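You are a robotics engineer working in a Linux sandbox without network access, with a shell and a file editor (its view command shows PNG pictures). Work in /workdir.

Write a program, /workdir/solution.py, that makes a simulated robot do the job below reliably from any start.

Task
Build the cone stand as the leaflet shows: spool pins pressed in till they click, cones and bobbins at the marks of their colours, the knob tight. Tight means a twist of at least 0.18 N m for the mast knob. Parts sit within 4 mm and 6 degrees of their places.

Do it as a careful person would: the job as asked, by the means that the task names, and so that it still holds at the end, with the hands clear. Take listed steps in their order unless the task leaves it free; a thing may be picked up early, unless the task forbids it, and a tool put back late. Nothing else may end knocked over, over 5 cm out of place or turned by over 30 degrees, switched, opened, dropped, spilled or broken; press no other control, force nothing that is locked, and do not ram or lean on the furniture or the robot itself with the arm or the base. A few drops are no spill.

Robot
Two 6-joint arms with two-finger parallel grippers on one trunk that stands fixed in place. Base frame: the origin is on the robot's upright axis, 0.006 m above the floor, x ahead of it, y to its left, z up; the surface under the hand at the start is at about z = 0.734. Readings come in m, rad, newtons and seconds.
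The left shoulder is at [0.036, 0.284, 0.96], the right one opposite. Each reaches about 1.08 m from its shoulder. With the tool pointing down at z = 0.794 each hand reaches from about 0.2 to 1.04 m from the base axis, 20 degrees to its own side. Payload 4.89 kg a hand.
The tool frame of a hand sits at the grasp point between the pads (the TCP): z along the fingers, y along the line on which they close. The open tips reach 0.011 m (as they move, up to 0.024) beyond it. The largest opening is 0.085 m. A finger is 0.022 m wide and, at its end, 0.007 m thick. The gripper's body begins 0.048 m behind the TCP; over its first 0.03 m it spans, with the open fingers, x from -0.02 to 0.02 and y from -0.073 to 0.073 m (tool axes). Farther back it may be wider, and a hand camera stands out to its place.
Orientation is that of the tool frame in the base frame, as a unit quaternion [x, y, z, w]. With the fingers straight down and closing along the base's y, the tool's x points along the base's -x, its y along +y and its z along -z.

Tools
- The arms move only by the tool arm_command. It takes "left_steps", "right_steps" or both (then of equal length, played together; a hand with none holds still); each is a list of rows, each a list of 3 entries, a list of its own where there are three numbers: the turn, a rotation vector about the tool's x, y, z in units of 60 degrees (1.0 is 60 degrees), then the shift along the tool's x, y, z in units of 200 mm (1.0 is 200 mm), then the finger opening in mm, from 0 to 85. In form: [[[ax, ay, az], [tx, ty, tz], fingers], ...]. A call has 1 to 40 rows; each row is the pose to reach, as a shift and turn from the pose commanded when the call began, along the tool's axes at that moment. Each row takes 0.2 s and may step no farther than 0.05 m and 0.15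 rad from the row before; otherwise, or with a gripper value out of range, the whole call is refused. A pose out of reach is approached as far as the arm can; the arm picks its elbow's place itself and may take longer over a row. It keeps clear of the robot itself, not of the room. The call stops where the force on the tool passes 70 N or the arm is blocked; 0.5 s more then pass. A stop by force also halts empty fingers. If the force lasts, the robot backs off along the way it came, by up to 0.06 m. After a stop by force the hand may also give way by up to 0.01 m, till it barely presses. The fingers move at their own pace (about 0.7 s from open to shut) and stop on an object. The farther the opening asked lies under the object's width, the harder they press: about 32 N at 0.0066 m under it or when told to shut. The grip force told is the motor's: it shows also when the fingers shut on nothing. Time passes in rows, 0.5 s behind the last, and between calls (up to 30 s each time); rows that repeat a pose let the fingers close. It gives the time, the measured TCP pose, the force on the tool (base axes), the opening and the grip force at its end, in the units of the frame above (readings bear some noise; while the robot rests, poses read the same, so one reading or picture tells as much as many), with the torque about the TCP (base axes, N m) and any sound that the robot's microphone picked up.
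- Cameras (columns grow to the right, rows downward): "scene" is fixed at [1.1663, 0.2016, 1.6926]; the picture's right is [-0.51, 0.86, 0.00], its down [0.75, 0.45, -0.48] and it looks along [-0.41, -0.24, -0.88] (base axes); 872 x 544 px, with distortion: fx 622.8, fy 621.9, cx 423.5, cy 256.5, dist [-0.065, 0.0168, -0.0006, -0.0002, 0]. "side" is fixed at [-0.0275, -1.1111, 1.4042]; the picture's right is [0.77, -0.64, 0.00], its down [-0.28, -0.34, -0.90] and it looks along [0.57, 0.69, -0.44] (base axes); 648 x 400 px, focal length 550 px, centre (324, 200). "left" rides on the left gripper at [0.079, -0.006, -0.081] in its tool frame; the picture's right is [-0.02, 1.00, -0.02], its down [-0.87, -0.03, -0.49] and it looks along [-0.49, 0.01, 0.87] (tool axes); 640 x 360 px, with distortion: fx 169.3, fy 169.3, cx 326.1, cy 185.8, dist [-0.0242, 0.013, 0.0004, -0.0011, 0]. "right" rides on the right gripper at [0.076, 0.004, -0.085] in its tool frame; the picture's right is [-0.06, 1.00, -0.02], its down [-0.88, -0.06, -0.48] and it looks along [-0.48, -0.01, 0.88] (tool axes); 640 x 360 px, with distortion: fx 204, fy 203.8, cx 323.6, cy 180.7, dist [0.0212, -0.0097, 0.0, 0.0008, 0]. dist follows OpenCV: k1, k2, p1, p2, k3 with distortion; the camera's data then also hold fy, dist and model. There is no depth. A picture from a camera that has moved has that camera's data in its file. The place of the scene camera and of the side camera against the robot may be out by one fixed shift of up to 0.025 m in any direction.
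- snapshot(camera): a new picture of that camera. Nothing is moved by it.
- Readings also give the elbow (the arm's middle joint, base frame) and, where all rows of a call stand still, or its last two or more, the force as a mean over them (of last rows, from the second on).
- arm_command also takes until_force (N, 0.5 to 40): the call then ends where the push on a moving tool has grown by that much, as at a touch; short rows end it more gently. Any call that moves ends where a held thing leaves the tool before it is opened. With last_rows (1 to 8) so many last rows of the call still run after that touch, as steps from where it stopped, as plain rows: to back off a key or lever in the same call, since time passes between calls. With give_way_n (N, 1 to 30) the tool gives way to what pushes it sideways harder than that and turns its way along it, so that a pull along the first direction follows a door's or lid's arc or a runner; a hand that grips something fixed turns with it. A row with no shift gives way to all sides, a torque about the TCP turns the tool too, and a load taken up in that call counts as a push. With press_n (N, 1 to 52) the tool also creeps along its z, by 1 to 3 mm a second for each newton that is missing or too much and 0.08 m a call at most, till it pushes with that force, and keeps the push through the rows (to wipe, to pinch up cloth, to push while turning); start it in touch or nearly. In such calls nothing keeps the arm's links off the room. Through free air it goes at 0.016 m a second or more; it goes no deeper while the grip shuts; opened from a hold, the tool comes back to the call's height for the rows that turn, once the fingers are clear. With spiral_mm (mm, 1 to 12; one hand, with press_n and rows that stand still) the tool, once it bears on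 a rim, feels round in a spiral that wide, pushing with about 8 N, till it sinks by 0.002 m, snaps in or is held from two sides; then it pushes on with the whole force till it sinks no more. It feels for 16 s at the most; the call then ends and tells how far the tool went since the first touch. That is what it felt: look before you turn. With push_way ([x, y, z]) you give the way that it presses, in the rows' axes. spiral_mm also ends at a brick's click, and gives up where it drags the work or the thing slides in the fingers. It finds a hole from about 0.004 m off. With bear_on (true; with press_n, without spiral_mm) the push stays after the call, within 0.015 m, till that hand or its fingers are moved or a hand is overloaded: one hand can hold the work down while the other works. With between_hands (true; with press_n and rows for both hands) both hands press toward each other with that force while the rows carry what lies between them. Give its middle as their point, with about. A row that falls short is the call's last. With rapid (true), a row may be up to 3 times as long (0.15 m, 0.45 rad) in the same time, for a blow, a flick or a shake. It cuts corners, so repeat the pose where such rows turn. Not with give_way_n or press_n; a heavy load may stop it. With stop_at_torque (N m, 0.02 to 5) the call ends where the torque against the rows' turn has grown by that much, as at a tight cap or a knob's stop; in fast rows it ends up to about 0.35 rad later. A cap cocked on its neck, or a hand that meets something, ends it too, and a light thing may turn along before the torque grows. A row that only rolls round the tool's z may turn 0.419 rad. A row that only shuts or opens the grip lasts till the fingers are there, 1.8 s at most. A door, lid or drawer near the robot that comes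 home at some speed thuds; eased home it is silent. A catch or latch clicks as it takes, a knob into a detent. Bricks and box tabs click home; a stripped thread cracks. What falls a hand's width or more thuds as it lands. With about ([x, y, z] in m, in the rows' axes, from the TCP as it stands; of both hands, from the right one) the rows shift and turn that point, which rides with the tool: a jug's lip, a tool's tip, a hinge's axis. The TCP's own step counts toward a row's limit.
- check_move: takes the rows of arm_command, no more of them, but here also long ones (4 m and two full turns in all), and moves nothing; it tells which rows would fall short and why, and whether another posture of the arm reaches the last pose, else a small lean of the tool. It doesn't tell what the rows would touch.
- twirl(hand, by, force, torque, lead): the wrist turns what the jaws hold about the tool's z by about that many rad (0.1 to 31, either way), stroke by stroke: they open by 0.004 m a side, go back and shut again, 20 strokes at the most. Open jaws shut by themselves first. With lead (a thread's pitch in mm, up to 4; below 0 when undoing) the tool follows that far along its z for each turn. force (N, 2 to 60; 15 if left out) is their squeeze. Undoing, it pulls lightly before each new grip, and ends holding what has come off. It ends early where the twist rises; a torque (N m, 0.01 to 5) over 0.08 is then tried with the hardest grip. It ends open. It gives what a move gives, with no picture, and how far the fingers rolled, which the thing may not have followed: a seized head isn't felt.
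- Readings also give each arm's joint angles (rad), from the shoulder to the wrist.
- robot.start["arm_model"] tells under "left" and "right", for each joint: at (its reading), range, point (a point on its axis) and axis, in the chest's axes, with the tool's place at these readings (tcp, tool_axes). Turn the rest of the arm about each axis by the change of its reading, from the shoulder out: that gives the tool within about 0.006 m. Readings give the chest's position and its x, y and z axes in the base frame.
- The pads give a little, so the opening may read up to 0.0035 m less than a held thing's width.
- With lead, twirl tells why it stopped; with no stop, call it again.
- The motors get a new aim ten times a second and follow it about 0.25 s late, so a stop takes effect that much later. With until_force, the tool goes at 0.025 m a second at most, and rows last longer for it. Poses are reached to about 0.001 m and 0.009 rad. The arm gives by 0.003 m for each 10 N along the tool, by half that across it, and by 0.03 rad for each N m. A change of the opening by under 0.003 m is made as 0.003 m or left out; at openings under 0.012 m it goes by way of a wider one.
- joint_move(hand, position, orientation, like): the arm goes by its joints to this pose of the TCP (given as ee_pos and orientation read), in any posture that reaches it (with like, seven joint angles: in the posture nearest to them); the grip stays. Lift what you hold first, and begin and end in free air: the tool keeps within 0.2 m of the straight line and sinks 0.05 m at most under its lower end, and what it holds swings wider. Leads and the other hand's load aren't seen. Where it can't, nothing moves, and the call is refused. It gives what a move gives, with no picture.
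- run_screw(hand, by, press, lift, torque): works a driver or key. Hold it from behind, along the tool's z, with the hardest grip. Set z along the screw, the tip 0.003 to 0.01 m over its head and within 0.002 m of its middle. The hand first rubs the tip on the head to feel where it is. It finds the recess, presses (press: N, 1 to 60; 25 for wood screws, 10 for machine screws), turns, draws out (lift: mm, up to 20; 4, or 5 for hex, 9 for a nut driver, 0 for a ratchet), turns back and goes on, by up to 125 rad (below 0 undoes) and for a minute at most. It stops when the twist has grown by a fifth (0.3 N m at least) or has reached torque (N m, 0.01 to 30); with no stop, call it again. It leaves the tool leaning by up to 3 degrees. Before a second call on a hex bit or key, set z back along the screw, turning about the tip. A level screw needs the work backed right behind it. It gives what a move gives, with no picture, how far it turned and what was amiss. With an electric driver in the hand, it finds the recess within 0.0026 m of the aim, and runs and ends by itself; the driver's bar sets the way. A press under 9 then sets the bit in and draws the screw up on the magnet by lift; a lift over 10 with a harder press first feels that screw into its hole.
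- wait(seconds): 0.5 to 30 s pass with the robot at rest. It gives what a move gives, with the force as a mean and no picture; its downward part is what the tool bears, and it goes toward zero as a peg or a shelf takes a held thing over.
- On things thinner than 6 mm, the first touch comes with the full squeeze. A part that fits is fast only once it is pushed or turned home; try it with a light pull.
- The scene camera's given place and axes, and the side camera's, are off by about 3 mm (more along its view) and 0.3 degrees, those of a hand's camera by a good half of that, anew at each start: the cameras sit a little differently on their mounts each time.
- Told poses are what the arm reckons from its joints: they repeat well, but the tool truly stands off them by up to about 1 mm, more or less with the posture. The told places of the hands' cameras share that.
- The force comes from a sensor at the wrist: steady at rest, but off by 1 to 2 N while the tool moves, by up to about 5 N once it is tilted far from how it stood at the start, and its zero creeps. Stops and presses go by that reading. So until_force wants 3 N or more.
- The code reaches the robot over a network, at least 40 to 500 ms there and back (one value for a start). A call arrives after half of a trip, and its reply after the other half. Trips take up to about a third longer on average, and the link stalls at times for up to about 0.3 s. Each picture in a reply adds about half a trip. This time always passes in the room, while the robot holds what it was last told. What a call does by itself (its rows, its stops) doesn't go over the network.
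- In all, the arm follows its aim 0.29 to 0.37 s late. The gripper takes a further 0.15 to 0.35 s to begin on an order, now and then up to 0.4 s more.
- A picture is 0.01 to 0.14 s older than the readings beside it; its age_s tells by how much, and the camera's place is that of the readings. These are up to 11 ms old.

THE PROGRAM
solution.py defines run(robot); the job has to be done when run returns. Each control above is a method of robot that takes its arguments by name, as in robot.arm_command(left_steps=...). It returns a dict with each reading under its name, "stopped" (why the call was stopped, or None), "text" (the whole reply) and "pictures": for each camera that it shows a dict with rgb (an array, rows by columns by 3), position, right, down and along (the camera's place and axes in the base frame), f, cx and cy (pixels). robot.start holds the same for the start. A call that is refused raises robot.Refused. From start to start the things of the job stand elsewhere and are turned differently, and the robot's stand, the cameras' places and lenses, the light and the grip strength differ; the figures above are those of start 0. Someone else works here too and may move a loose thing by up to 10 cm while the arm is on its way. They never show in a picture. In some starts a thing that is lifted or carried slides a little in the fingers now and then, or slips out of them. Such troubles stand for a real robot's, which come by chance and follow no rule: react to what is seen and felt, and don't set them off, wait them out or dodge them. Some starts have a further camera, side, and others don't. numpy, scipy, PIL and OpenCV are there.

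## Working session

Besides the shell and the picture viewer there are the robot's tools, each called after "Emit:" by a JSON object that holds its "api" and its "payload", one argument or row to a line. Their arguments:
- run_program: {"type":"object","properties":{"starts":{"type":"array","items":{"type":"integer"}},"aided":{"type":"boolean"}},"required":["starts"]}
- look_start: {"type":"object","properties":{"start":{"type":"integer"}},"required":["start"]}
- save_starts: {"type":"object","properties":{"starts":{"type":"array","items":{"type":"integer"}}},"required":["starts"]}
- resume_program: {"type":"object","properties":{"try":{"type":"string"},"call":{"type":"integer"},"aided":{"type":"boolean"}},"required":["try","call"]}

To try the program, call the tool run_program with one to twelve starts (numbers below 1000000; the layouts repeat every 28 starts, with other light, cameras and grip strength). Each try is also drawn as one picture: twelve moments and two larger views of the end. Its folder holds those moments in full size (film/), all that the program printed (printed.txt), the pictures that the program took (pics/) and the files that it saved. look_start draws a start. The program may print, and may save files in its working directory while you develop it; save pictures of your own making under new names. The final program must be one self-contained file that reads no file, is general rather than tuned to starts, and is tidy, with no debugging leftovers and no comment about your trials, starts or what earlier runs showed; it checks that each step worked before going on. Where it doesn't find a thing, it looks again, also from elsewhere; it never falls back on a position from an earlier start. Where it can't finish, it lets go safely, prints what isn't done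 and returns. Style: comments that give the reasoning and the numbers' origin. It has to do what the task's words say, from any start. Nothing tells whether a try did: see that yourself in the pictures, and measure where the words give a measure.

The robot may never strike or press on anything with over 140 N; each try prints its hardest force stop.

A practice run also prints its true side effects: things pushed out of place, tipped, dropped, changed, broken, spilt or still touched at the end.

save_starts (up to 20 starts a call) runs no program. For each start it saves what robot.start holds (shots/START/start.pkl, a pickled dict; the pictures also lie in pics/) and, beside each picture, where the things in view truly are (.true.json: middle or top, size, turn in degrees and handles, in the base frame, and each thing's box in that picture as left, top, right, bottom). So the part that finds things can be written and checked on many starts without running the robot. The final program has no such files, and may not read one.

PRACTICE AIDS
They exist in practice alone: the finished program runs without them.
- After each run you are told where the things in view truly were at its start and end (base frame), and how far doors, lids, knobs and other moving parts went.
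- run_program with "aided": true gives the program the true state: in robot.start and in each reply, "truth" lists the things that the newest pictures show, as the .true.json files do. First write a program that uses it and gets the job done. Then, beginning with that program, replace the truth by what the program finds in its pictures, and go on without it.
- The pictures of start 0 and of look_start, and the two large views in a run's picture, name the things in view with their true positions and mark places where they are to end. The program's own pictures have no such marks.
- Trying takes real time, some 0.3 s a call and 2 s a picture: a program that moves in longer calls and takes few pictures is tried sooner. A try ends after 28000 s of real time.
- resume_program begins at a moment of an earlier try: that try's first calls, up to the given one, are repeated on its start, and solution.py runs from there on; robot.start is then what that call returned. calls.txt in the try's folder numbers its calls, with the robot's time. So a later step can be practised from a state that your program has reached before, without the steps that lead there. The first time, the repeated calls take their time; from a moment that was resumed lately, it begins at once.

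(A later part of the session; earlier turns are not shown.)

```bash
cd /workdir && cat dev/src/f_plan.py
```

```text
# ---------------------------------------------------------------- grips and paths

BLOCKED = 100.0


class Relief:
    """Height maps of all that stands on the table, widened by several margins.

    Hands come and go straight up and down, so whatever is above the map is clear all the way.
    """

    CELL = 2
    LOW, SIZE = np.array([100, -1100]), (700, 1100)

    def __init__(self, scene, meant=()):
        """The things that are meant to be close to the hand count only with the tightest margin."""
        self.table, self.failures, self.unsafe = scene.table, scene.failures, scene.unsafe
        standing = [thing for thing in scene.things if thing.local is not None]
        others = self.tops([thing for thing in standing if thing not in meant])
        every = np.maximum(others, self.tops([thing for thing in standing if thing in meant]))
        self.maps = [self.widened(every, 4), self.widened(others, 10), self.widened(others, 20)]
        coarse = every.reshape(self.SIZE[0] // 5, 5, -1, 5).max((1, 3))
        self.arm_maps = [self.domed(coarse, Limb.GIRTH + margin) for margin in (8, 30)]

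    def tops(self, things):
        heights = np.full(self.SIZE, self.table, np.float32)
        for solid in [solid for thing in things for solid in thing.room(self.table)]:
            low, high = (np.clip(self.cells(extreme), 0, self.SIZE)
                         for extreme in (solid.corners.min(0), solid.corners.max(0) + self.CELL))
            window = np.s_[low[0]:high[0], low[1]:high[1]]
            places = self.LOW + self.CELL * np.moveaxis(np.mgrid[window], 0, -1)
            slope = solid.planes[:, 2] + 1e-9
            crossing = -(places @ solid.planes[:, :2].T + solid.planes[:, 3]) / slope
            top, bottom = crossing[..., slope > 0].min(-1), crossing[..., slope < 0].max(-1)
            heights[window] = np.maximum(heights[window], np.where(top >= bottom, top, 0))
        return heights

    def widened(self, heights, margin):
        size = 2 * margin // self.CELL + 1
        return cv2.dilate(heights, cv2.getStructuringElement(cv2.MORPH_ELLIPSE, (size, size)))

    def domed(self, heights, radius):
        """How low the middle of a ball may come."""
        steps = 5 * self.CELL * np.arange(-9, 10)
        room = radius ** 2 - steps[:, None] ** 2 - steps ** 2
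        return ndimage.grey_dilation(heights, footprint=room > 0, structure=np.sqrt(np.maximum(room, 0)))

    def cells(self, points):
        return ((points[..., :2] - self.LOW) / self.CELL + 0.5).astype(int)

    def room(self, points, maps):
        """For each map and each row of points, by how much the lowest point clears the map."""
        i, j = np.moveaxis(self.cells(points) // (self.SIZE[0] // len(maps[0])), -1, 0)
        index = np.ravel_multi_index((i, j), maps[0].shape, mode="clip")
        return np.array([(points[..., 2] - heights.ravel()[index]).min(-1) for heights in maps]).T

    def arm_cost(self, arm, poses):
        return (self.room(arm.bones(poses), self.arm_maps) < 0) @ (BLOCKED, 0.6)

    def grip_cost(self, arm, poses, grip):
        """The pads may come within a millimetre of what is under them; the rest of the hand wants more room."""
        pads, rest = (self.room(carried(poses, points), self.maps) for points in arm.hand_points(grip.opening, round(grip.width)))
        change = poses[:, None] - self.failures
        repeats = ((norm(change[..., :3], axis=2) < 25) & (abs(wrap(change[..., 3], np.pi)) < 0.5)).sum(1)
        return ((pads < (0.8, -8, -16)) | (rest < (3, 9, 18))) @ (BLOCKED, 1.2, 0.3) + self.arm_cost(arm, poses) + 1.5 * repeats

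    def travel_cost(self, arm, poses):
        opening = round(arm.width if arm.held else arm.opening)
        load = [apply(arm.held.local, arm.held.shape.surface)] if arm.held else []
        points = carried(poses, np.vstack([*arm.hand_points(opening, opening), *load]))
        lowest = points[..., 2].min(1)
        # A co-worker may have put a cone in the way of a hand that has not looked yet, so it had better pass higher.
        low = 0.1 * (lowest < self.table + 125) * (not load) + (lowest < self.unsafe)
        return (self.room(points, self.maps) < (3, 10, 20)) @ (BLOCKED, 4, 1) + self.arm_cost(arm, poses) + low


def route(relief, arm, goal):
    """The poses that take a hand up, across and down to a goal, at the lowest height that is well clear."""
    start, options = arm.pose, []
    for height in np.arange(max(start[2], goal[2]), max(start[2], goal[2], 1150) + 1, 30):
        corners = [start, raised(start, height - start[2]), raised(goal, height - goal[2]), goal]
        legs = [arm.drawn_in(straight(a, b, 30 if index != 1 else 12)) for index, (a, b) in enumerate(zip(corners, corners[1:]))]
        costs = [relief.travel_cost(arm, leg) for leg in legs]
        # Straight above its ends the way is as clear as they are.
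        for cost, leg, end in zip(costs[::2], legs[::2], (start, goal)):
            cost[norm(leg[:, :2] - end[:2], axis=1) < 1] = 0
        options.append((np.concatenate(costs).sum() + height / 300, corners))
        if np.concatenate(costs).sum() == 0:
            break
    cost, corners = min(options, key=lambda option: option[0])
    if cost > BLOCKED:
        raise Setback(f"there is no clear way for the {arm.side} hand")
    if arm.held:
        # A part is carried low as far as the way is clear, since from higher up it would bounce and roll away.
        way, rise = straight(start, raised(goal, start[2] - goal[2]), 12), corners[1][2] - start[2]
        costs = sum(relief.travel_cost(arm, arm.drawn_in(raised(way, by))) for by in np.arange(0, rise + 1, 30))
        for climb in way[np.cumsum(costs) == 0][-2:-1]:
            corners[1:2] = climb, raised(climb, rise)
    poses = []
    for a, b in zip(corners, corners[1:]):
        if abs(b - a).max() > 0.01:
            # The arm follows 0.3 s late; a pause at each corner keeps it from cutting across.
            poses += [*straight(a, b, 34), b]
    return arm.drawn_in(np.array(poses or [goal]))


Grip = namedtuple("Grip", "frame width opening cost")
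# For each kind: the heights of the pads' lowest corner on the part, the best first; the largest
# lean in degrees; and where along or round the part the pads may sit, as (x, y, turn in degrees).
GRIP_CHOICES = {
    "bobbin": ((2,), 36, [(0, 0, 0)]),
    "knob": ((2,), 36, [(0, 0, 0)]),
    "pin": ((45, 35, 54), 60, [(0, 0, 0)]),
    "holder": ((9, 13, 19), 48, [(0, 0, 0)]),
    "cone": ((62, 70, 52), 48, [(0, 0, 0)]),
    "mast": ((125, 105, 140), 60, [(0, 0, 0), (0, 0, 90)]),
    "bar": ((2, 4.5), 42, [(x, 0, 0) for x in (0, -60, 60, -100, 100)]),
    "foot": ((20,), 36, [(*SOCKET, 0), (*SOCKET, 90)]),
}
# The part's axis crosses the pads this far behind their tips.
PAD_DEPTH = 10
# A hand waits this far above a part or a seat's mouth while it looks.
HOVER = 24


def pad_drop(lean):
    """How far the pads' lowest corner is below the point at which they hold a part; they are 22 mm wide."""
    return 11 * abs(np.sin(lean)) + PAD_DEPTH * np.cos(lean)


def pad_middle(width):
    return (tip_length(width) - PAD_DEPTH) * UP


@lru_cache(maxsize=None)
def grips_of(kind, scale, fallen=False):
    """The ways to hold a part, each with the tool's frame in the part's."""
    heights, largest, sites = GRIP_CHOICES[kind]
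    shape, holds, grips = shapes_of(kind, scale)[0], [], []
    for (rank, height), lean, (x, y, turn) in itertools.product(enumerate(heights), range(-largest, largest + 1, 6), sites):
        # Upright and central grips are the surest. A lean that lowers the camera also spoils its view.
        holds.append((tool_frame(np.array([x * scale, y * scale, height * scale + pad_drop(lean * DEG), turn * DEG, lean * DEG])),
                      3 * (lean / largest) ** 2 + max(lean, 0) / 100 + 0.15 * rank + abs(x) / 10))
    # A lying part is taken with a lean one way and stood up with a lean the other way.
    for height, lean, (pitch, spin), turn in itertools.product(heights, range(-72, 49, 8), FALLEN[kind] if fallen else (), (0, 180)):
        if pitch < 180:
            rest = resting(shape, 0, pitch, spin)
            x, y, z = apply(rest, min(height * scale + PAD_DEPTH, shape.height - 6) * UP)
            hold = tool_frame(np.array([x, y, max(z, 1.1 + pad_drop(lean * DEG)), turn * DEG, lean * DEG]))
            holds.append((inv(rest) @ hold, (lean / 60) ** 2 + (tool_pose(inv(rest) @ hold)[4] / (60 * DEG)) ** 2))
    for hold, cost in holds:
        x, y, z = apply(inv(hold), shape.surface).T
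        width = 2 * abs(y[(abs(x) < 11) & (z < PAD_DEPTH) & (z > PAD_DEPTH - 37)]).max(initial=3.9 * scale)
        grips.append(Grip(hold @ frame(-pad_middle(width)), width, 2 * round(width / 2) + 14, cost))
    return grips


def symmetries(shape, kind):
    """The turns of a part that change nothing; bobbins, knob and pins are also the same at both ends."""
    spins = [frame(turn=spin * DEG * UP) for spin in range(0, 360, PERIODS.get(kind, 15))]
    flip = frame(shape.height * UP, (0, np.pi, 0))
    return np.array(spins + [flip @ spin for spin in spins if kind in ("bobbin", "knob", "pin")])


def headroom(shape, place, pose, grip):
    """The rise that takes the finger tips from a grip to HOVER above the part's top."""
    lowest = apply(tool_frame(pose), pad_middle(grip.width))[2] - pad_drop(pose[4])
    return apply(place, shape.corners)[:, 2].max() - lowest + HOVER


def stations(relief, arm, part, grips, place, depth=0.0):
    """For each grip, the cost and the hand's pose of the best way to hold a part at a place and rise above it."""
    places = place @ symmetries(part.shape, part.kind)
    costs, best = np.full(len(grips), 2 * BLOCKED), np.zeros((len(grips), 5))
    for index, grip in enumerate(grips):
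        frames = places @ grip.frame
        poses = arm.unwound(tool_pose(frames[(abs(frames[:, 2, 1]) < 0.2) & (frames[:, 2, 2] < -0.2)], pad_middle(grip.width)))
        if len(poses):
            rise = max(headroom(part.shape, place, poses[0], grip), depth + HOVER)
            poses = poses[arm.reaches(poses) & arm.reaches(raised(poses, rise))]
        if len(poses):
            spare, roll, _ = arm.posture(raised(poses, rise))
            cost = relief.grip_cost(arm, poses, grip) + np.maximum(30 - spare, 0) / 40 + 0.05 * abs(roll)
            costs[index], best[index] = cost.min(), poses[cost.argmin()]
    return costs, best


def knob_stroke(relief, arms, grips, place):
    """The arm, grip and poses of the best stroke that turns the knob clockwise, seen from above.

    Where the knob is too far for an upright hand, the hand leans and swings round the knob's axis.
    """
    step, options = 7 * DEG, []
    spins = np.array([frame(turn=spin * UP) for spin in np.arange(0, 2 * np.pi, step)])
    for arm, grip in itertools.product(arms, grips):
        poses = arm.unwound(tool_pose(place @ spins @ grip.frame))
        poses = poses[np.argsort(-poses[:, 3])]
        good = arm.reaches(raised(poses, 10), 15) & (relief.grip_cost(arm, poses, grip) < 1)
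        for span, in ndimage.find_objects(ndimage.label(good)[0]):
            # Each stroke that a revolution takes counts as much as a lean of 20 degrees.
            options.append((2 * np.pi / (np.ptp(poses[span, 3]) + 1e-3) + grip.cost, arm, grip, poses[span]))
    if not options or min(option[0] for option in options) > 15:
        raise Setback("no hand can turn the knob")
    return min(options, key=lambda option: option[0])[1:]


def thumb_pose(relief, arms, point):
    """The arm and pose, as upright as its reach allows, that put the shut fingers' tips on a point."""
    poses = np.array([(*point, yaw * DEG, lean * DEG) for yaw in range(0, 360, 15) for lean in range(-40, 41, 4)])
    poses[:, :3] -= tip_length(0) * tool_axes(poses)[..., 2]
    options = []
    for arm in arms:
        own = arm.unwound(poses)
        # The room is checked 12 mm higher, where a leaning tip's low corner clears what it is to press.
        costs = relief.grip_cost(arm, raised(own, 12), Grip(None, 0, 0, 0)) + BLOCKED * ~arm.reaches(raised(own, HOVER))
        costs += 10 * abs(own[:, 4]) + 0.05 * abs(own[:, 3] - arm.pose[3]) + norm(point - arm.pose[:3]) / 1000
        options.append((costs.min(), arm, own[costs.argmin()]))
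    if min(option[0] for option in options) > BLOCKED:
        raise Setback("no hand can press the pin from above")
    return min(options, key=lambda option: option[0])[1:]


def vantage(relief, arm, target, yaw, lean, distance):
    """A clear pose within reach from which the camera looks at a target past the finger tips."""
    pose = np.r_[target, yaw, lean]
    sight = np.array([-np.sin(16 * DEG), 0, np.cos(16 * DEG)])
    pose[:3] -= tool_axes(pose) @ (arm.mount[:3, 3] + distance * sight)
    poses = arm.drawn_in(np.array([raised(pose, rise) for rise in range(0, 240, 20)]))
    poses = arm.unwound(poses)
    return poses[np.argmin(np.floor(relief.travel_cost(arm, poses)) + 2 * BLOCKED * ~arm.reaches(poses, 0))]
```

```bash
cd /workdir && sed -n 1,330p dev/src/g_job.py
```

```text
# ---------------------------------------------------------------- choosing what to do

Move = namedtuple("Move", "cost arm part grip pose seat")


class Planner:
    """Decides which hand takes which part, by which grip, and where to."""

    # What setting a part down on the way costs, in the units of the grips' costs.
    STOPOVER = 2

    def __init__(self, scene, arms):
        self.scene, self.arms = scene, arms
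        # The ground that the kit is laid out on is surely on the table.
        places = np.array([part.middle[:2] for part in scene.loose()])
        self.ground = np.array([places.min(0), places.max(0)])

    def pickups(self, part, grips):
        relief = Relief(self.scene, [part])
        return [stations(relief, arm, part, grips, part.frame) for arm in self.arms]

    def deliveries(self, part, grips, seat):
        """As pickups, for a part that is already in its seat, so that the fingers have room to let go."""
        scene, ghost = copy.copy(self.scene), Thing(part.kind, None, part.shape)
        ghost.frame, ghost.lost = seat.frame(), False
        scene.things = [ghost if thing is part else thing for thing in scene.things]
        relief = Relief(scene, [ghost, seat.base])
        return [stations(relief, arm, part, grips, seat.frame(), seat.depth) for arm in self.arms]

    def best_move(self, part, grips, pickups, deliveries, seat):
        moves = []
        for arm, (fetch, poses), (bring, _) in zip(self.arms, pickups, deliveries):
            costs = fetch + bring + [grip.cost for grip in grips]
            moves.append(Move(costs.min(), arm, part, grips[costs.argmin()], poses[costs.argmin()], seat))
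        return min(moves, key=lambda move: move.cost)

    def gaps(self, ignored):
        """A function that tells for points how far they are from all other things, seen from above."""
        relief = Relief(self.scene, ignored)
        gaps = Relief.CELL * ndimage.distance_transform_edt(relief.maps[1] <= self.scene.table + 0.5)
        return lambda points: gaps[tuple(np.moveaxis(relief.cells(points), -1, 0))]

    def free_spots(self, part, near, standing=True, lying=False):
        """Clear places on the table for a part, turned in several ways."""
        gaps, spots = self.gaps([part]), []
        grid = np.array([(x, y, 0) for x, y in itertools.product(*map(np.arange, *self.ground, (25, 25)))])
        ways = [((0, 0), yaw) for yaw in range(0, PERIODS.get(part.kind, 1), 30) if standing]
        ways += [(FALLEN[part.kind][0], yaw) for yaw in range(90, 271, 45) if lying]
        for angles, yaw in ways:
            rest = frame(turn=yaw * DEG * UP) @ resting(part.shape, self.scene.table, *angles)
            outlines = grid[:, None] + apply(rest, part.shape.surface[::5])
            room = gaps(outlines).min(1)
            costs = norm(grid[:, :2] - near[:2], axis=1) - 3 * np.minimum(room, 60)
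            costs[(room < 8) | (outlines[..., 0].min(1) < self.ground[0, 0] - 40)] = np.inf
            for _ in range(4 if len(ways) == 1 else 1):
                if costs.min() < np.inf:
                    spots.append(Seat(part.kind, None, frame(grid[costs.argmin()]) @ rest))
                    costs[norm(grid - grid[costs.argmin()], axis=1) < 90] = np.inf
        return spots

    def choose(self, seats):
        """The next move towards filling these seats.

        The seat that is hardest to get at comes first, while its neighbours are empty; but a
        fallen part goes before all others, as it may be in their way.
        """
        parts = [part for part in self.scene.loose() if any(seat.takes(part) for seat in seats)]
        fallen = [part for part in parts if not upright(part.frame)]
        for group in filter(None, (fallen, [part for part in parts if part not in fallen])):
            grips = grips_of(seats[0].kind, self.scene.scale, group is fallen)
            pickups = {part: self.pickups(part, grips) for part in group}
            deliveries = {seat: self.deliveries(next(filter(seat.takes, group)), grips, seat)
                          for seat in seats if any(map(seat.takes, group))}
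            effort = [grip.cost for grip in grips]
            for seat in sorted(deliveries, key=lambda seat: -min((costs + effort).min() for costs, _ in deliveries[seat])):
                fitting = {part: pickups[part] for part in group if seat.takes(part)}
                moves = [self.best_move(part, grips, fitting[part], deliveries[seat], seat) for part in fitting]
                if min(move.cost for move in moves) > 2 * self.STOPOVER:
                    moves += self.detours(fitting, grips, deliveries[seat], group is fallen)
                if min(move.cost for move in moves) < BLOCKED:
                    return min(moves, key=lambda move: move.cost)
        move = self.clearing_move([part.middle for part in parts] + [seat.frame()[:3, 3] for seat in seats])
        if not move:
            # They may not be where they seem to be, so they are looked for anew.
            for part in parts:
                self.scene.miss(part, np.r_[part.middle, 0, 0])
            raise Setback(f"no hand can get at the next {seats[0].kind} or its place")
        return move

    def detours(self, pickups, grips, deliveries, lying):
        """Moves that set a part down where it can be taken anew, also by the other hand, once or twice."""
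        part = next(iter(pickups))
        # Both arms reach the front of the table between them. Pins and mast would not stand safely.
        spots = self.free_spots(part, np.array([self.ground[0, 0] + 80, 0]), part.kind not in POSTS, lying)
        stops = [self.deliveries(part, grips, spot) for spot in spots]

        def leg(start, end):
            return self.best_move(part, grips, start, end, None).cost + self.STOPOVER

        direct = [leg(stop, deliveries) for stop in stops]
        onward = [min(own, *[leg(stop, other) + rest for other, rest in zip(stops, direct)]) for stop, own in zip(stops, direct)]
        return [move._replace(cost=move.cost + rest) for spot, stop, rest in zip(spots, stops, onward)
                for move in [self.best_move(each, grips, pickups[each], stop, spot) for each in pickups]]

    def clearing_move(self, places):
        """A move that takes the loose part nearest to one of these places out of the way, or None."""
        def distance(part):
            return min(norm((part.middle - place)[:2]) or np.inf for place in places)

        for part in sorted(self.scene.loose(), key=distance):
            if distance(part) < 130 and part.kind not in POSTS:
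                grips = grips_of(part.kind, self.scene.scale, not upright(part.frame))
                pickups = self.pickups(part, grips)
                moves = [self.best_move(part, grips, pickups, self.deliveries(part, grips, spot), spot)
                         for spot in self.free_spots(part, part.middle)
                         if min(norm(spot.local[:2, 3] - place[:2]) for place in places) > 130]
                if moves and min(move.cost for move in moves) < BLOCKED:
                    return min(moves, key=lambda move: move.cost)
        return None

    def foot_move(self):
        """A move that draws the foot nearer if no hand could hold the bar's hub over the mast, else None.

        It stays inside the 50 mm and 30 degrees by which a thing may be out of place.
        """
        foot, scale = self.scene.foot, self.scene.scale
        holds = np.array([frame(turn=spin * UP) @ grip.frame for grip in grips_of("bar", scale) if grip.cost < 2 for spin in (0, np.pi)])
        head = frame(scale * np.r_[SOCKET, PLATE_TOP + MAST_SHOULDER + ENTRIES["bar"][0]] + HOVER * UP)

        def spare(pose):
            return max(arm.posture(tool_pose(pose @ head @ holds))[0].max() for arm in self.arms)

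        if spare(foot.frame) > 12:
            return None
        gaps = self.gaps([foot] + [seat.part for seat in self.scene.seats])
        # The foot is too heavy to be twisted by its socket. It turns as a dragged plate does: by
        # the pull's lever times the way, over the square of its 100 mm radius of gyration.
        lever = foot.frame[:3, :3] @ head[:3, 3]
        goals = [(nudged(foot.frame, (*way, np.cross(lever, way)[2] / 100 ** 2)), size)
                 for size in (20, 30, 42) for way in circle(size, 0)]
        rated = [(min(spare(goal), 35) - size / 10, goal) for goal, size in goals if gaps(apply(goal, foot.shape.surface)).min() > 0]
        if not rated:
            return None
        seat, grips = Seat("foot", None, max(rated, key=lambda entry: entry[0])[1]), grips_of("foot", scale)
        pickups = self.pickups(foot, grips)
        move = self.best_move(foot, grips, pickups, pickups, seat)
        return move if move.cost < BLOCKED else None

    def holding_pose(self, arm, seat):
        """The best pose of the hand with its part in a seat, as the part sits in the fingers now, or None."""
        grip = arm.grip._replace(frame=inv(arm.held.local))
        costs, poses = stations(Relief(self.scene, [seat.base]), arm, arm.held, [grip], seat.frame(), seat.depth - 8)
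        return poses[0] if costs[0] < BLOCKED else None


# ---------------------------------------------------------------- the job

def search_pattern(step):
    """Offsets along and across the pads that leave no gap of a step, the likeliest first.

    The pads centre a part between them, so it is more often off along them.
    """
    i, j = np.mgrid[-6:7, -4:5].reshape(2, -1)
    offsets = step * np.c_[i + j % 2 / 2, 0.87 * j]
    return offsets[np.argsort(norm(offsets * (1, 1.5), axis=1), kind="stable")[1:45]]


class Twister:
    """Screws the knob down by strokes of one hand, and feels its twist at the wrist."""

    # The thread is M5, 0.8 mm a turn.
    LEAD = 0.8 / (2 * np.pi)
    STEP = 0.04
    # The task asks for 0.18 N m, and a reading is off by up to 0.03.
    TIGHT = 0.21

    def __init__(self, arm, grip, stroke, axis):
        self.arm, self.grip, self.axis = arm, grip, axis
        self.first, self.last = stroke[[0, -1], 3]
        self.stroke = np.array([raised(pose, self.LEAD * (pose[3] - self.last)) for pose in stroke])
        self.idle, self.proofs = None, 0
        # The pads slip over the knob's lobes from about 0.3 N m on.
        self.demand = 0.28

    def at(self, yaw):
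        return np.array([np.interp(-yaw, -self.stroke[:, 3], column) for column in self.stroke.T])

    def swing(self, yaw, **options):
        self.arm.move([self.at(pose[3]) for pose in straight(self.arm.pose, self.at(yaw))] + [self.at(yaw)], **options)

    def gauge(self):
        """Reads the torque along the stroke with open fingers: where the hand leans, its zero wanders by 0.3 N m."""
        yaws, torques = np.linspace(self.first, self.last, 11), []
        for yaw in yaws:
            self.swing(yaw)
            torques.append(self.arm.torque_about(self.axis))
        self.idle = np.polynomial.Polynomial.fit(yaws, torques, 3)

    def twist(self):
        return self.arm.torque_about(self.axis) - self.idle(self.arm.pose[3])

    def turn(self):
        """One stroke; gives the twist that ended it, or None.

        It runs freely till the torque rises, and goes on from there in small steps. Slipping pads meet
        a lobe every 0.8 rad, so 22 steps without a twist show that the knob still turns.
        """
        twists, patience = [0], 22 * self.proofs
        for _ in np.arange(self.last, self.first, self.STEP):
            if self.arm.pose[3] - self.STEP < self.last:
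                break
            if not patience:
                self.swing(self.last, stop_at_torque=0.12)
                self.proofs, patience = 0, 7
                continue
            self.swing(self.arm.pose[3] - self.STEP, stop_at_torque=1)
            twists.append(self.twist())
            if min(twists[-2:]) > self.demand:
                return np.mean(twists[-2:])
            patience -= 1
            if twists[-1] > 0.12:
                # The demand eases slowly, in case the grip is too weak for it.
                patience, self.demand = 22, max(self.demand - 0.001, self.TIGHT)
        return None

    def run_down(self):
        """True once two strokes in a row have ended on a twist that was gone when the fingers opened."""
        arm, turned = self.arm, 0.0
        self.gauge()
        # The knob has some 5 mm to go; 10 mm allow for strokes that slip.
        while self.proofs < 2 and turned < 10 / self.LEAD:
            self.swing(self.first)
            arm.fingers(0)
            if abs(arm.width - self.grip.width) > 4:
                break
            twist = self.turn()
            arm.fingers(self.grip.opening)
            self.proofs += twist is not None and twist - self.twist() > self.TIGHT
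            turned += max(self.first - arm.pose[3], 1)
        arm.fingers(self.grip.opening)
        return self.proofs == 2


class Builder:
    """Carries out the leaflet's steps and checks each of them."""

    def __init__(self, robot):
        self.arms = [Arm(robot, "left"), Arm(robot, "right")]
        self.scene = Scene()
        self.planner = self.move = None
        self.marks = {}
        self.overviews = self.jams = 0
        self.foot_drawn = False

    # ------------------------------------------------------------ getting about and looking

    def travel(self, arm, goal):
        """Takes a hand to a goal. Only one arm is ever out over the table."""
        for mover, aim in [(other, other.rest) for other in self.arms if other is not arm] + [(arm, goal)]:
            if mover is not arm and norm(mover.pose[:3] - aim[:3]) < 20:
                continue
            try:
                if self.scene.things:
                    mover.move(route(Relief(self.scene), mover, aim))
                else:
                    above = raised(mover.pose, max(aim[2] - mover.pose[2], 0))
                    mover.move([*straight(mover.pose, above), *straight(above, aim), aim])
            except Bump:
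                self.scene.unsafe = max(self.scene.unsafe, mover.pose[2])
                raise

    def overview(self):
        """Pictures of the whole table from 280 mm up, well above the mast; each time from other angles."""
        views, yaw = [], (0, 1, -1)[self.overviews % 3]
        self.overviews += 1
        for arm, tracks in zip(self.arms, ((400, 110), (-540, -200))):
            for y, row in zip(tracks, ((570, 720, 860), (860, 720, 570))):
                for x in row:
                    self.travel(arm, arm.drawn_in(np.array([[x + 60 * abs(yaw), y, 1020.0, yaw, 0]]))[0])
                    views.append(arm.look(wide=True))
        return views

    def look_round(self, arm, target, angles, distance):
        """Pictures of a place from several (yaw, lean) in degrees, reckoned from the arm's own direction."""
        relief, views = Relief(self.scene), []
        bearing = np.arctan2(*(target - arm.shoulder)[1::-1])
        for yaw, lean in angles:
            self.travel(arm, vantage(relief, arm, target, bearing + yaw * DEG, lean * DEG, distance))
            views.append(arm.look(wide=True))
        return views

    def survey(self):
        """Finds what is tall, so that the hands can get close to the foot, and then the rest."""
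        scene, wide = self.scene, self.overview()
        scene.find_foot(wide)
        scene.take_stock(TALL_THINGS, wide)
        self.find_lost()
        self.study_foot(wide)
        scene.take_stock(LOW_THINGS, wide)
        self.find_lost()
        self.planner = Planner(scene, self.arms)
        return True

    def study_foot(self, wide):
        """Calibrates the cameras on close pictures of the foot from all sides, and reads the colours of its marks."""
        scene = self.scene
        angles = (130, -25), (70, 0), (0, 15), (-70, -20), (-130, 0)
        views = wide + [view for arm in self.arms for view in self.look_round(arm, scene.foot.middle, angles, 230)]
        scene.calibrate(self.arms, views)
        self.marks = {"bobbin": scene.colours_of_marks(views, PEGS, 12.4, ("pink", "purple")),
                      "cone": scene.colours_of_marks(views, DOTS, 3, ("red", "yellow", "green", "blue"))}

    def find_lost(self):
        """Looks for lost things round their last places, then all over the table."""
        scene = self.scene

        def missing():
            return [thing for thing in scene.things if thing.lost and thing.kind in (*ENTRIES, "foot")]

        for thing in scene.things:
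            if thing.lost and thing.local is not None:
                place = np.r_[thing.middle[:2], scene.table] if thing.airborne else thing.middle
                arm = min(self.arms, key=lambda arm: norm(place - arm.shoulder) + norm(place - arm.pose[:3]))
                views = self.look_round(arm, place, ((0, -16), (70, 8), (-70, 8)), 290)
                scene.find_lost(views, everywhere=False)
        if missing():
            scene.find_lost(self.overview(), everywhere=True)
        if missing():
            raise Setback(f"the {missing()[0]} is not to be seen")
        # What is only in the way goes on being avoided where it was last seen.
```

```bash
cd /workdir && sed -n 331,646p dev/src/g_job.py
```

```text
        for thing in scene.things:
            if thing.lost and thing.local is not None:
                thing.lost, thing.alarms = False, thing.alarms + 1

    def glance(self, arm):
        view = arm.look()
        self.scene.refresh(view)
        return view

    def insist_on_known(self):
        for thing in self.scene.things:
            if thing.lost and thing.local is not None:
                raise Setback(f"the {thing} is not where it was")

    # ------------------------------------------------------------ picking and placing

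    def grasp(self, move):
        """Looks at the part from just above it, lowers the fingers round it by feel and shuts them."""
        arm, part, grip, planned = move.arm, move.part, move.grip, move.part.frame
        rise = headroom(part.shape, planned, move.pose, grip)
        arm.opening = min(arm.opening, grip.opening)
        self.travel(arm, raised(move.pose, rise))
        arm.fingers(grip.opening)
        view = self.glance(arm)
        # A pin is best placed by its rack.
        anchor = part.parent or part
        seen = self.scene.sight(anchor, [view], 1.2)
        anchor.lost |= seen.merit < GONE and seen.share > 0.3 and anchor.alarms < 2
        self.insist_on_known()
        if seen.merit > FOUND and seen.share > 0.3:
            anchor.frame = seen.frame
        pose = arm.unwound(tool_pose(part.frame @ inv(planned) @ tool_frame(move.pose)))
        if arm.feel([raised(pose, rise - HOVER + 8)], pose, 7, 6):
            short = arm.pose[2] - pose[2]
            if short > 2.5:
                self.scene.miss(part, pose)
                arm.lift(rise - short)
                raise Setback(f"the fingers met something {short:.0f} mm short of the {part}")
            # A touch of the tips on the table in the last bit is no harm; they are eased off it.
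            arm.feel([], raised(arm.pose, 0.8), 7, 1)
        arm.fingers(0)
        # The pads give, so the opening reads up to 3.5 mm under a held thing's width.
        if abs(arm.width - grip.width) > 4:
            width = arm.width
            self.scene.miss(part, pose)
            arm.fingers(grip.opening)
            arm.lift(rise)
            raise Setback(f"the fingers shut to {width:.0f} mm on the {part}, not to {grip.width:.0f}")
        return pose, rise

    def pick(self, move):
        arm = move.arm
        pose, rise = self.grasp(move)
        # The pads centre and square the part; along them it stays where it was.
        off = frame(apply(inv(arm.frame), pose[:3]) * (1, 0, 1), (0, arm.pose[4] - pose[4], 0))
        move.part.attach(arm, arm.frame @ off @ inv(move.grip.frame))
        arm.held, arm.grip = move.part, move.grip
        arm.lift(rise)

    def check_grip(self, arm, view):
        """Sees whether the held part has sagged in the fingers.

        One picture can't tell a slide downward from one along the pads, so the likelier one is
        taken. Only the bar is long enough to show a swing. A bright pin shows too little; see sound_pin.
        """
        part = arm.held
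        pivot = view.tool @ frame(pad_middle(arm.width))

        def sagged(values, _=None):
            return frame(-values[0] * UP) @ pivot @ frame((0, values[1], 0), (0, values[2], 0)) @ inv(pivot) @ part.frame

        still, loose = (fit(part.shape, sagged, spread, [view], self.scene.blockers(part), play=0.05)
                        for spread in ((0.3, 0.3, 1e-4), (5, 0.3, 0.08 if part.kind == "bar" else 1e-4)))
        if part.kind != "pin" and loose.score > max(still.score + 0.15, GONE) and loose.values[0] > -2:
            part.frame = sagged(loose.values)

    def place(self, arm, seat):
        part, scene = arm.held, self.scene
        holding = self.planner.holding_pose(arm, seat)
        if holding is None:
            raise Jam(f"the {part} cannot be brought to its place as it is held")
        turned = inv(seat.frame()) @ tool_frame(holding) @ part.local
        turn = min(symmetries(part.shape, part.kind), key=lambda each: norm((each - turned)[:3, :3]))
        entry = apply(inv(turn), (0, 0, 0))
        shift = np.zeros(3)

        def aim(rise):
            goal = seat.frame(rise) @ turn @ inv(part.local)
            return shifted(arm.unwound(tool_pose(goal, apply(part.local, entry))), shift)

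        self.travel(arm, aim(seat.depth + HOVER))
        view = self.glance(arm)
        self.check_grip(arm, view)
        self.insist_on_known()
        # The arm stands up to 1 mm off its told pose; a good view of the foot from here shows by how much.
        seen = scene.sight(scene.foot, [view], 0.4)
        if seat.base and seen.merit > FOUND and seen.share > 0.4:
            shift = (seen.frame @ inv(scene.foot.frame) @ seat.frame() - seat.frame())[:3, 3]
        pinning = seat.base and part.kind == "pin"
        if pinning:
            self.sound_pin(arm, aim(seat.depth))
        arm.clicked = False
        self.thread_in(arm, seat, aim)
        if pinning and not arm.clicked:
            # Harder than this, a pin only slides through the pads.
            arm.press(aim(0)[2], 24)
        arm.held = None
        seat.fill(part)
        if pinning and arm.clicked:
            seat.clinch()
        arm.fingers(arm.grip.opening)
        arm.lift(headroom(part.shape, part.frame, arm.pose, arm.grip))
        if seat.base:
            self.confirm(seat, self.glance(arm))

    @staticmethod
    def sound_pin(arm, rim):
        """Feels how far a pin has slid in the fingers, by setting it on the boss's top 10 mm beside the hole.

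        Its catch is only 11 mm under the rim, so a pin that has sagged would be taken to have missed the hole.
        """
        beside = shifted(rim, 10 * unit((arm.shoulder - rim[:3]) * (1, 1, 0)))
        if not arm.feel([raised(beside, HOVER - 6)], raised(beside, -14), 5, 1.5):
            arm.lift(14 + HOVER)
            raise Jam("the pin does not meet its boss")
        arm.held.frame = frame((rim[2] - arm.pose[2]) * UP) @ arm.held.frame
        arm.lift(6)

    @staticmethod
    def thread_in(arm, seat, aim):
        """Lowers the held part into its seat by feel; where it stops short, it hops a little aside and tries again."""
        part, home = arm.held, aim(0)
        # Short rows keep a touch light, as the arm runs on for 0.3 s after it.
        pace = max((seat.depth + 16) / 28, 1.2)
        ahead, across = circle(1, 0, count=4)[:2] @ frame(turn=home[3] * UP)[:3, :3].T
        level, centre, dodge, pattern = np.inf, np.zeros(3), np.zeros(3), []
        stops = [aim(seat.depth + 6)]
        while arm.feel(stops, shifted(aim(-10), dodge), 5, pace):
            gap = arm.pose[2] - home[2]
            if gap < seat.threaded:
                return
            if gap < level - 4:
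                # The first rim, or a lower one, as the bar meets first the mast's stud and then its tenon.
                level, centre, pattern = gap, dodge, list(search_pattern(ENTRIES[part.kind][2]))
            if not (pattern and seat.base):
                break
            stops = [shifted(aim(level + 3), dodge)]
            dodge = centre + pattern.pop(0) @ (ahead, across)
            stops.append(shifted(aim(level + 3), dodge))
        gap = arm.pose[2] - home[2]
        arm.lift(seat.depth + HOVER - gap)
        raise Jam(f"the {part} does not get home; it ends {gap:.0f} mm above its seat")

    def press_pin(self, seat):
        """Presses a pin that rests on its catch from above, with the tips of the shut fingers."""
        top = apply(seat.frame(), seat.part.shape.height * UP)
        arm, home = thumb_pose(Relief(self.scene, [seat.part]), self.arms, top)
        self.travel(arm, raised(home, seat.proud + HOVER))
        arm.fingers(0)
        arm.clicked = False
        if arm.feel([], raised(home, -2), 5, 1.5):
            arm.press(home[2], 40)
        arm.lift(home[2] + seat.proud + HOVER - arm.pose[2])
        if not arm.clicked:
            raise seat.lose("does not click")
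        seat.clinch()

    def confirm(self, seat, view):
        """Checks in a picture that a part is in its seat, and gives its height above home.

        The bright pins and mast show too little from above; the click and the feel tell for them.
        """
        seen = self.scene.sight(seat.part, [view], (0.4, 0.4, 3, 0.01, 0.005, 0.005))
        if seat.kind not in POSTS and not (seen.merit > GONE and seat.holds(seen.frame)):
            raise seat.lose("is not to be seen in its seat")
        return (seen.frame - seat.frame())[2, 3]

    def set_down(self, arm):
        """Puts the held part on a free spot of the table."""
        for spot in self.planner.free_spots(arm.held, arm.pose):
            if self.planner.holding_pose(arm, spot) is not None:
                return self.place(arm, spot)
        raise Setback(f"there is no room to set the {arm.held} down")

    # ------------------------------------------------------------ the leaflet's steps

    def seats_for(self, kind):
        scene = self.scene

        def seat(base, offset, colour=None):
            return Seat(kind, base, frame(scene.scale * np.array(offset)), scene.scale, colour)

        pins, masts = ([each.part for each in scene.seats if each.kind == post] for post in POSTS)
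        if kind == "bobbin":
            return [seat(scene.foot, (*at, PLATE_TOP), colour) for at, colour in zip(PEGS, self.marks[kind])]
        if kind == "pin":
            return [seat(scene.foot, (*at, PLATE_TOP)) for at in BOSSES]
        if kind == "holder":
            return [seat(pin, (0, 0, BOSS_TOP - PLATE_TOP)) for pin in pins]
        if kind == "cone":
            return [seat(pin, (0, 0, BOSS_TOP + 4 - PLATE_TOP), colour) for pin, colour in zip(pins, self.marks[kind])]
        if kind == "mast":
            return [seat(scene.foot, (*SOCKET, PLATE_TOP))]
        return [seat(masts[0], (0, 0, MAST_SHOULDER + 12 * (kind == "knob")))]

    def advance(self):
        """Brings one part to its seat, or nearer to it. True once no seat is empty."""
        self.find_lost()
        for seat, part in itertools.product(self.scene.seats, self.scene.loose()):
            # What has fallen into its seat stays there.
            if not seat.part and seat.takes(part) and seat.holds(part.frame):
                seat.fill(part)
        for seat in self.scene.seats:
            if seat.kind == "pin" and seat.part and seat.proud:
                self.press_pin(seat)
        empty = [seat for seat in self.scene.seats if not seat.part]
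        if not empty:
            return True
        if not any(arm.held for arm in self.arms):
            self.move = self.planner.choose(empty)
            self.jams = 0
            self.pick(self.move)
        try:
            self.place(self.move.arm, self.move.seat)
        except Jam:
            # After a second jam the part is taken anew, as it may sit otherwise than is believed.
            self.jams += 1
            if self.jams > 1:
                self.set_down(self.move.arm)
            raise
        return False

    def draw_foot_near(self):
        """Slides the foot by its socket where the mast would otherwise stand out of reach."""
        self.find_lost()
        move = None if self.foot_drawn else self.planner.foot_move()
        if move:
            arm, foot = move.arm, move.part
            pose, rise = self.grasp(move)
            goal = tool_pose(move.seat.frame() @ inv(foot.frame) @ tool_frame(pose))
            goal[3] = pose[3] + wrap(goal[3] - pose[3])
            foot.frame, foot.lost, self.foot_drawn = move.seat.frame(), True, True
            arm.move(np.linspace(pose, goal, 20))
            arm.fingers(move.grip.opening)
            arm.lift(rise)
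        return True

    def tighten(self):
        """Screws the knob down; True if it is felt to be tight and seen to be down on the bar."""
        scene, seat = self.scene, self.scene.seats[-1]
        relief = Relief(scene, [each.part for each in scene.seats[-3:]])
        # The pads stay 2.5 mm higher than on the table, so that they never rub on the bar.
        arm, grip, stroke = knob_stroke(relief, self.arms, grips_of("knob", scene.scale), seat.frame(2.5))
        middle = stroke[len(stroke) // 2]
        self.travel(arm, raised(middle, 20 + HOVER))
        arm.fingers(grip.opening)
        self.confirm(seat, self.glance(arm))
        self.insist_on_known()
        blocked = arm.feel([raised(middle, 25)], middle, 7, 5)
        tight = not blocked and Twister(arm, grip, stroke, seat.frame()[:3, 3]).run_down()
        arm.lift(20 + HOVER)
        seat.part.frame = seat.frame(0 if tight else seat.proud / 2)
        if self.confirm(seat, self.glance(arm)) > 3 or not tight:
            raise Setback("the knob does not get tight")
        seat.clinch()
        return True

    @staticmethod
    def keep_at(step, tries):
        """Repeats a step till it is done; after a setback the next try begins with a new look."""
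        reason = "the step does not come to an end"
        for _ in range(tries):
            try:
                if step():
                    return
            except Setback as setback:
                reason = str(setback)
                print("Setback:", reason)
        raise Setback(reason)

    def build(self):
        self.keep_at(self.survey, 3)
        for kind in ENTRIES:
            # The foot is drawn near while it is light, and once the holders are out of its way.
            if kind == "cone":
                self.keep_at(self.draw_foot_near, 3)
            seats = self.seats_for(kind)
            self.scene.seats += seats
            self.keep_at(self.advance, 8 + 3 * len(seats))
        self.keep_at(lambda: self.advance() and self.tighten(), 5)

    def withdraw(self):
        """Sets down whatever is still held and takes both hands away from the table."""
        for arm in self.arms:
            if arm.held:
                self.set_down(arm)
        self.travel(self.arms[0], self.arms[0].rest)
        return True

    def undone(self):
        seats = {seat.part: seat for seat in self.scene.seats}
        parts = [thing for thing in self.scene.things if thing.kind in ENTRIES]
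        if not parts:
            return ["no part placed"]
        return [f"{part} not {'driven home' if part in seats else 'placed'}"
                for part in parts if part not in seats or seats[part].proud]


def run(robot):
    builder = Builder(robot)
    for stage in (builder.build, lambda: builder.keep_at(builder.withdraw, 3)):
        try:
            stage()
        except Setback as setback:
            print("Stopped:", setback)
    print("Not done: " + ", ".join(builder.undone()) if builder.undone() else "The cone stand is built.")
```

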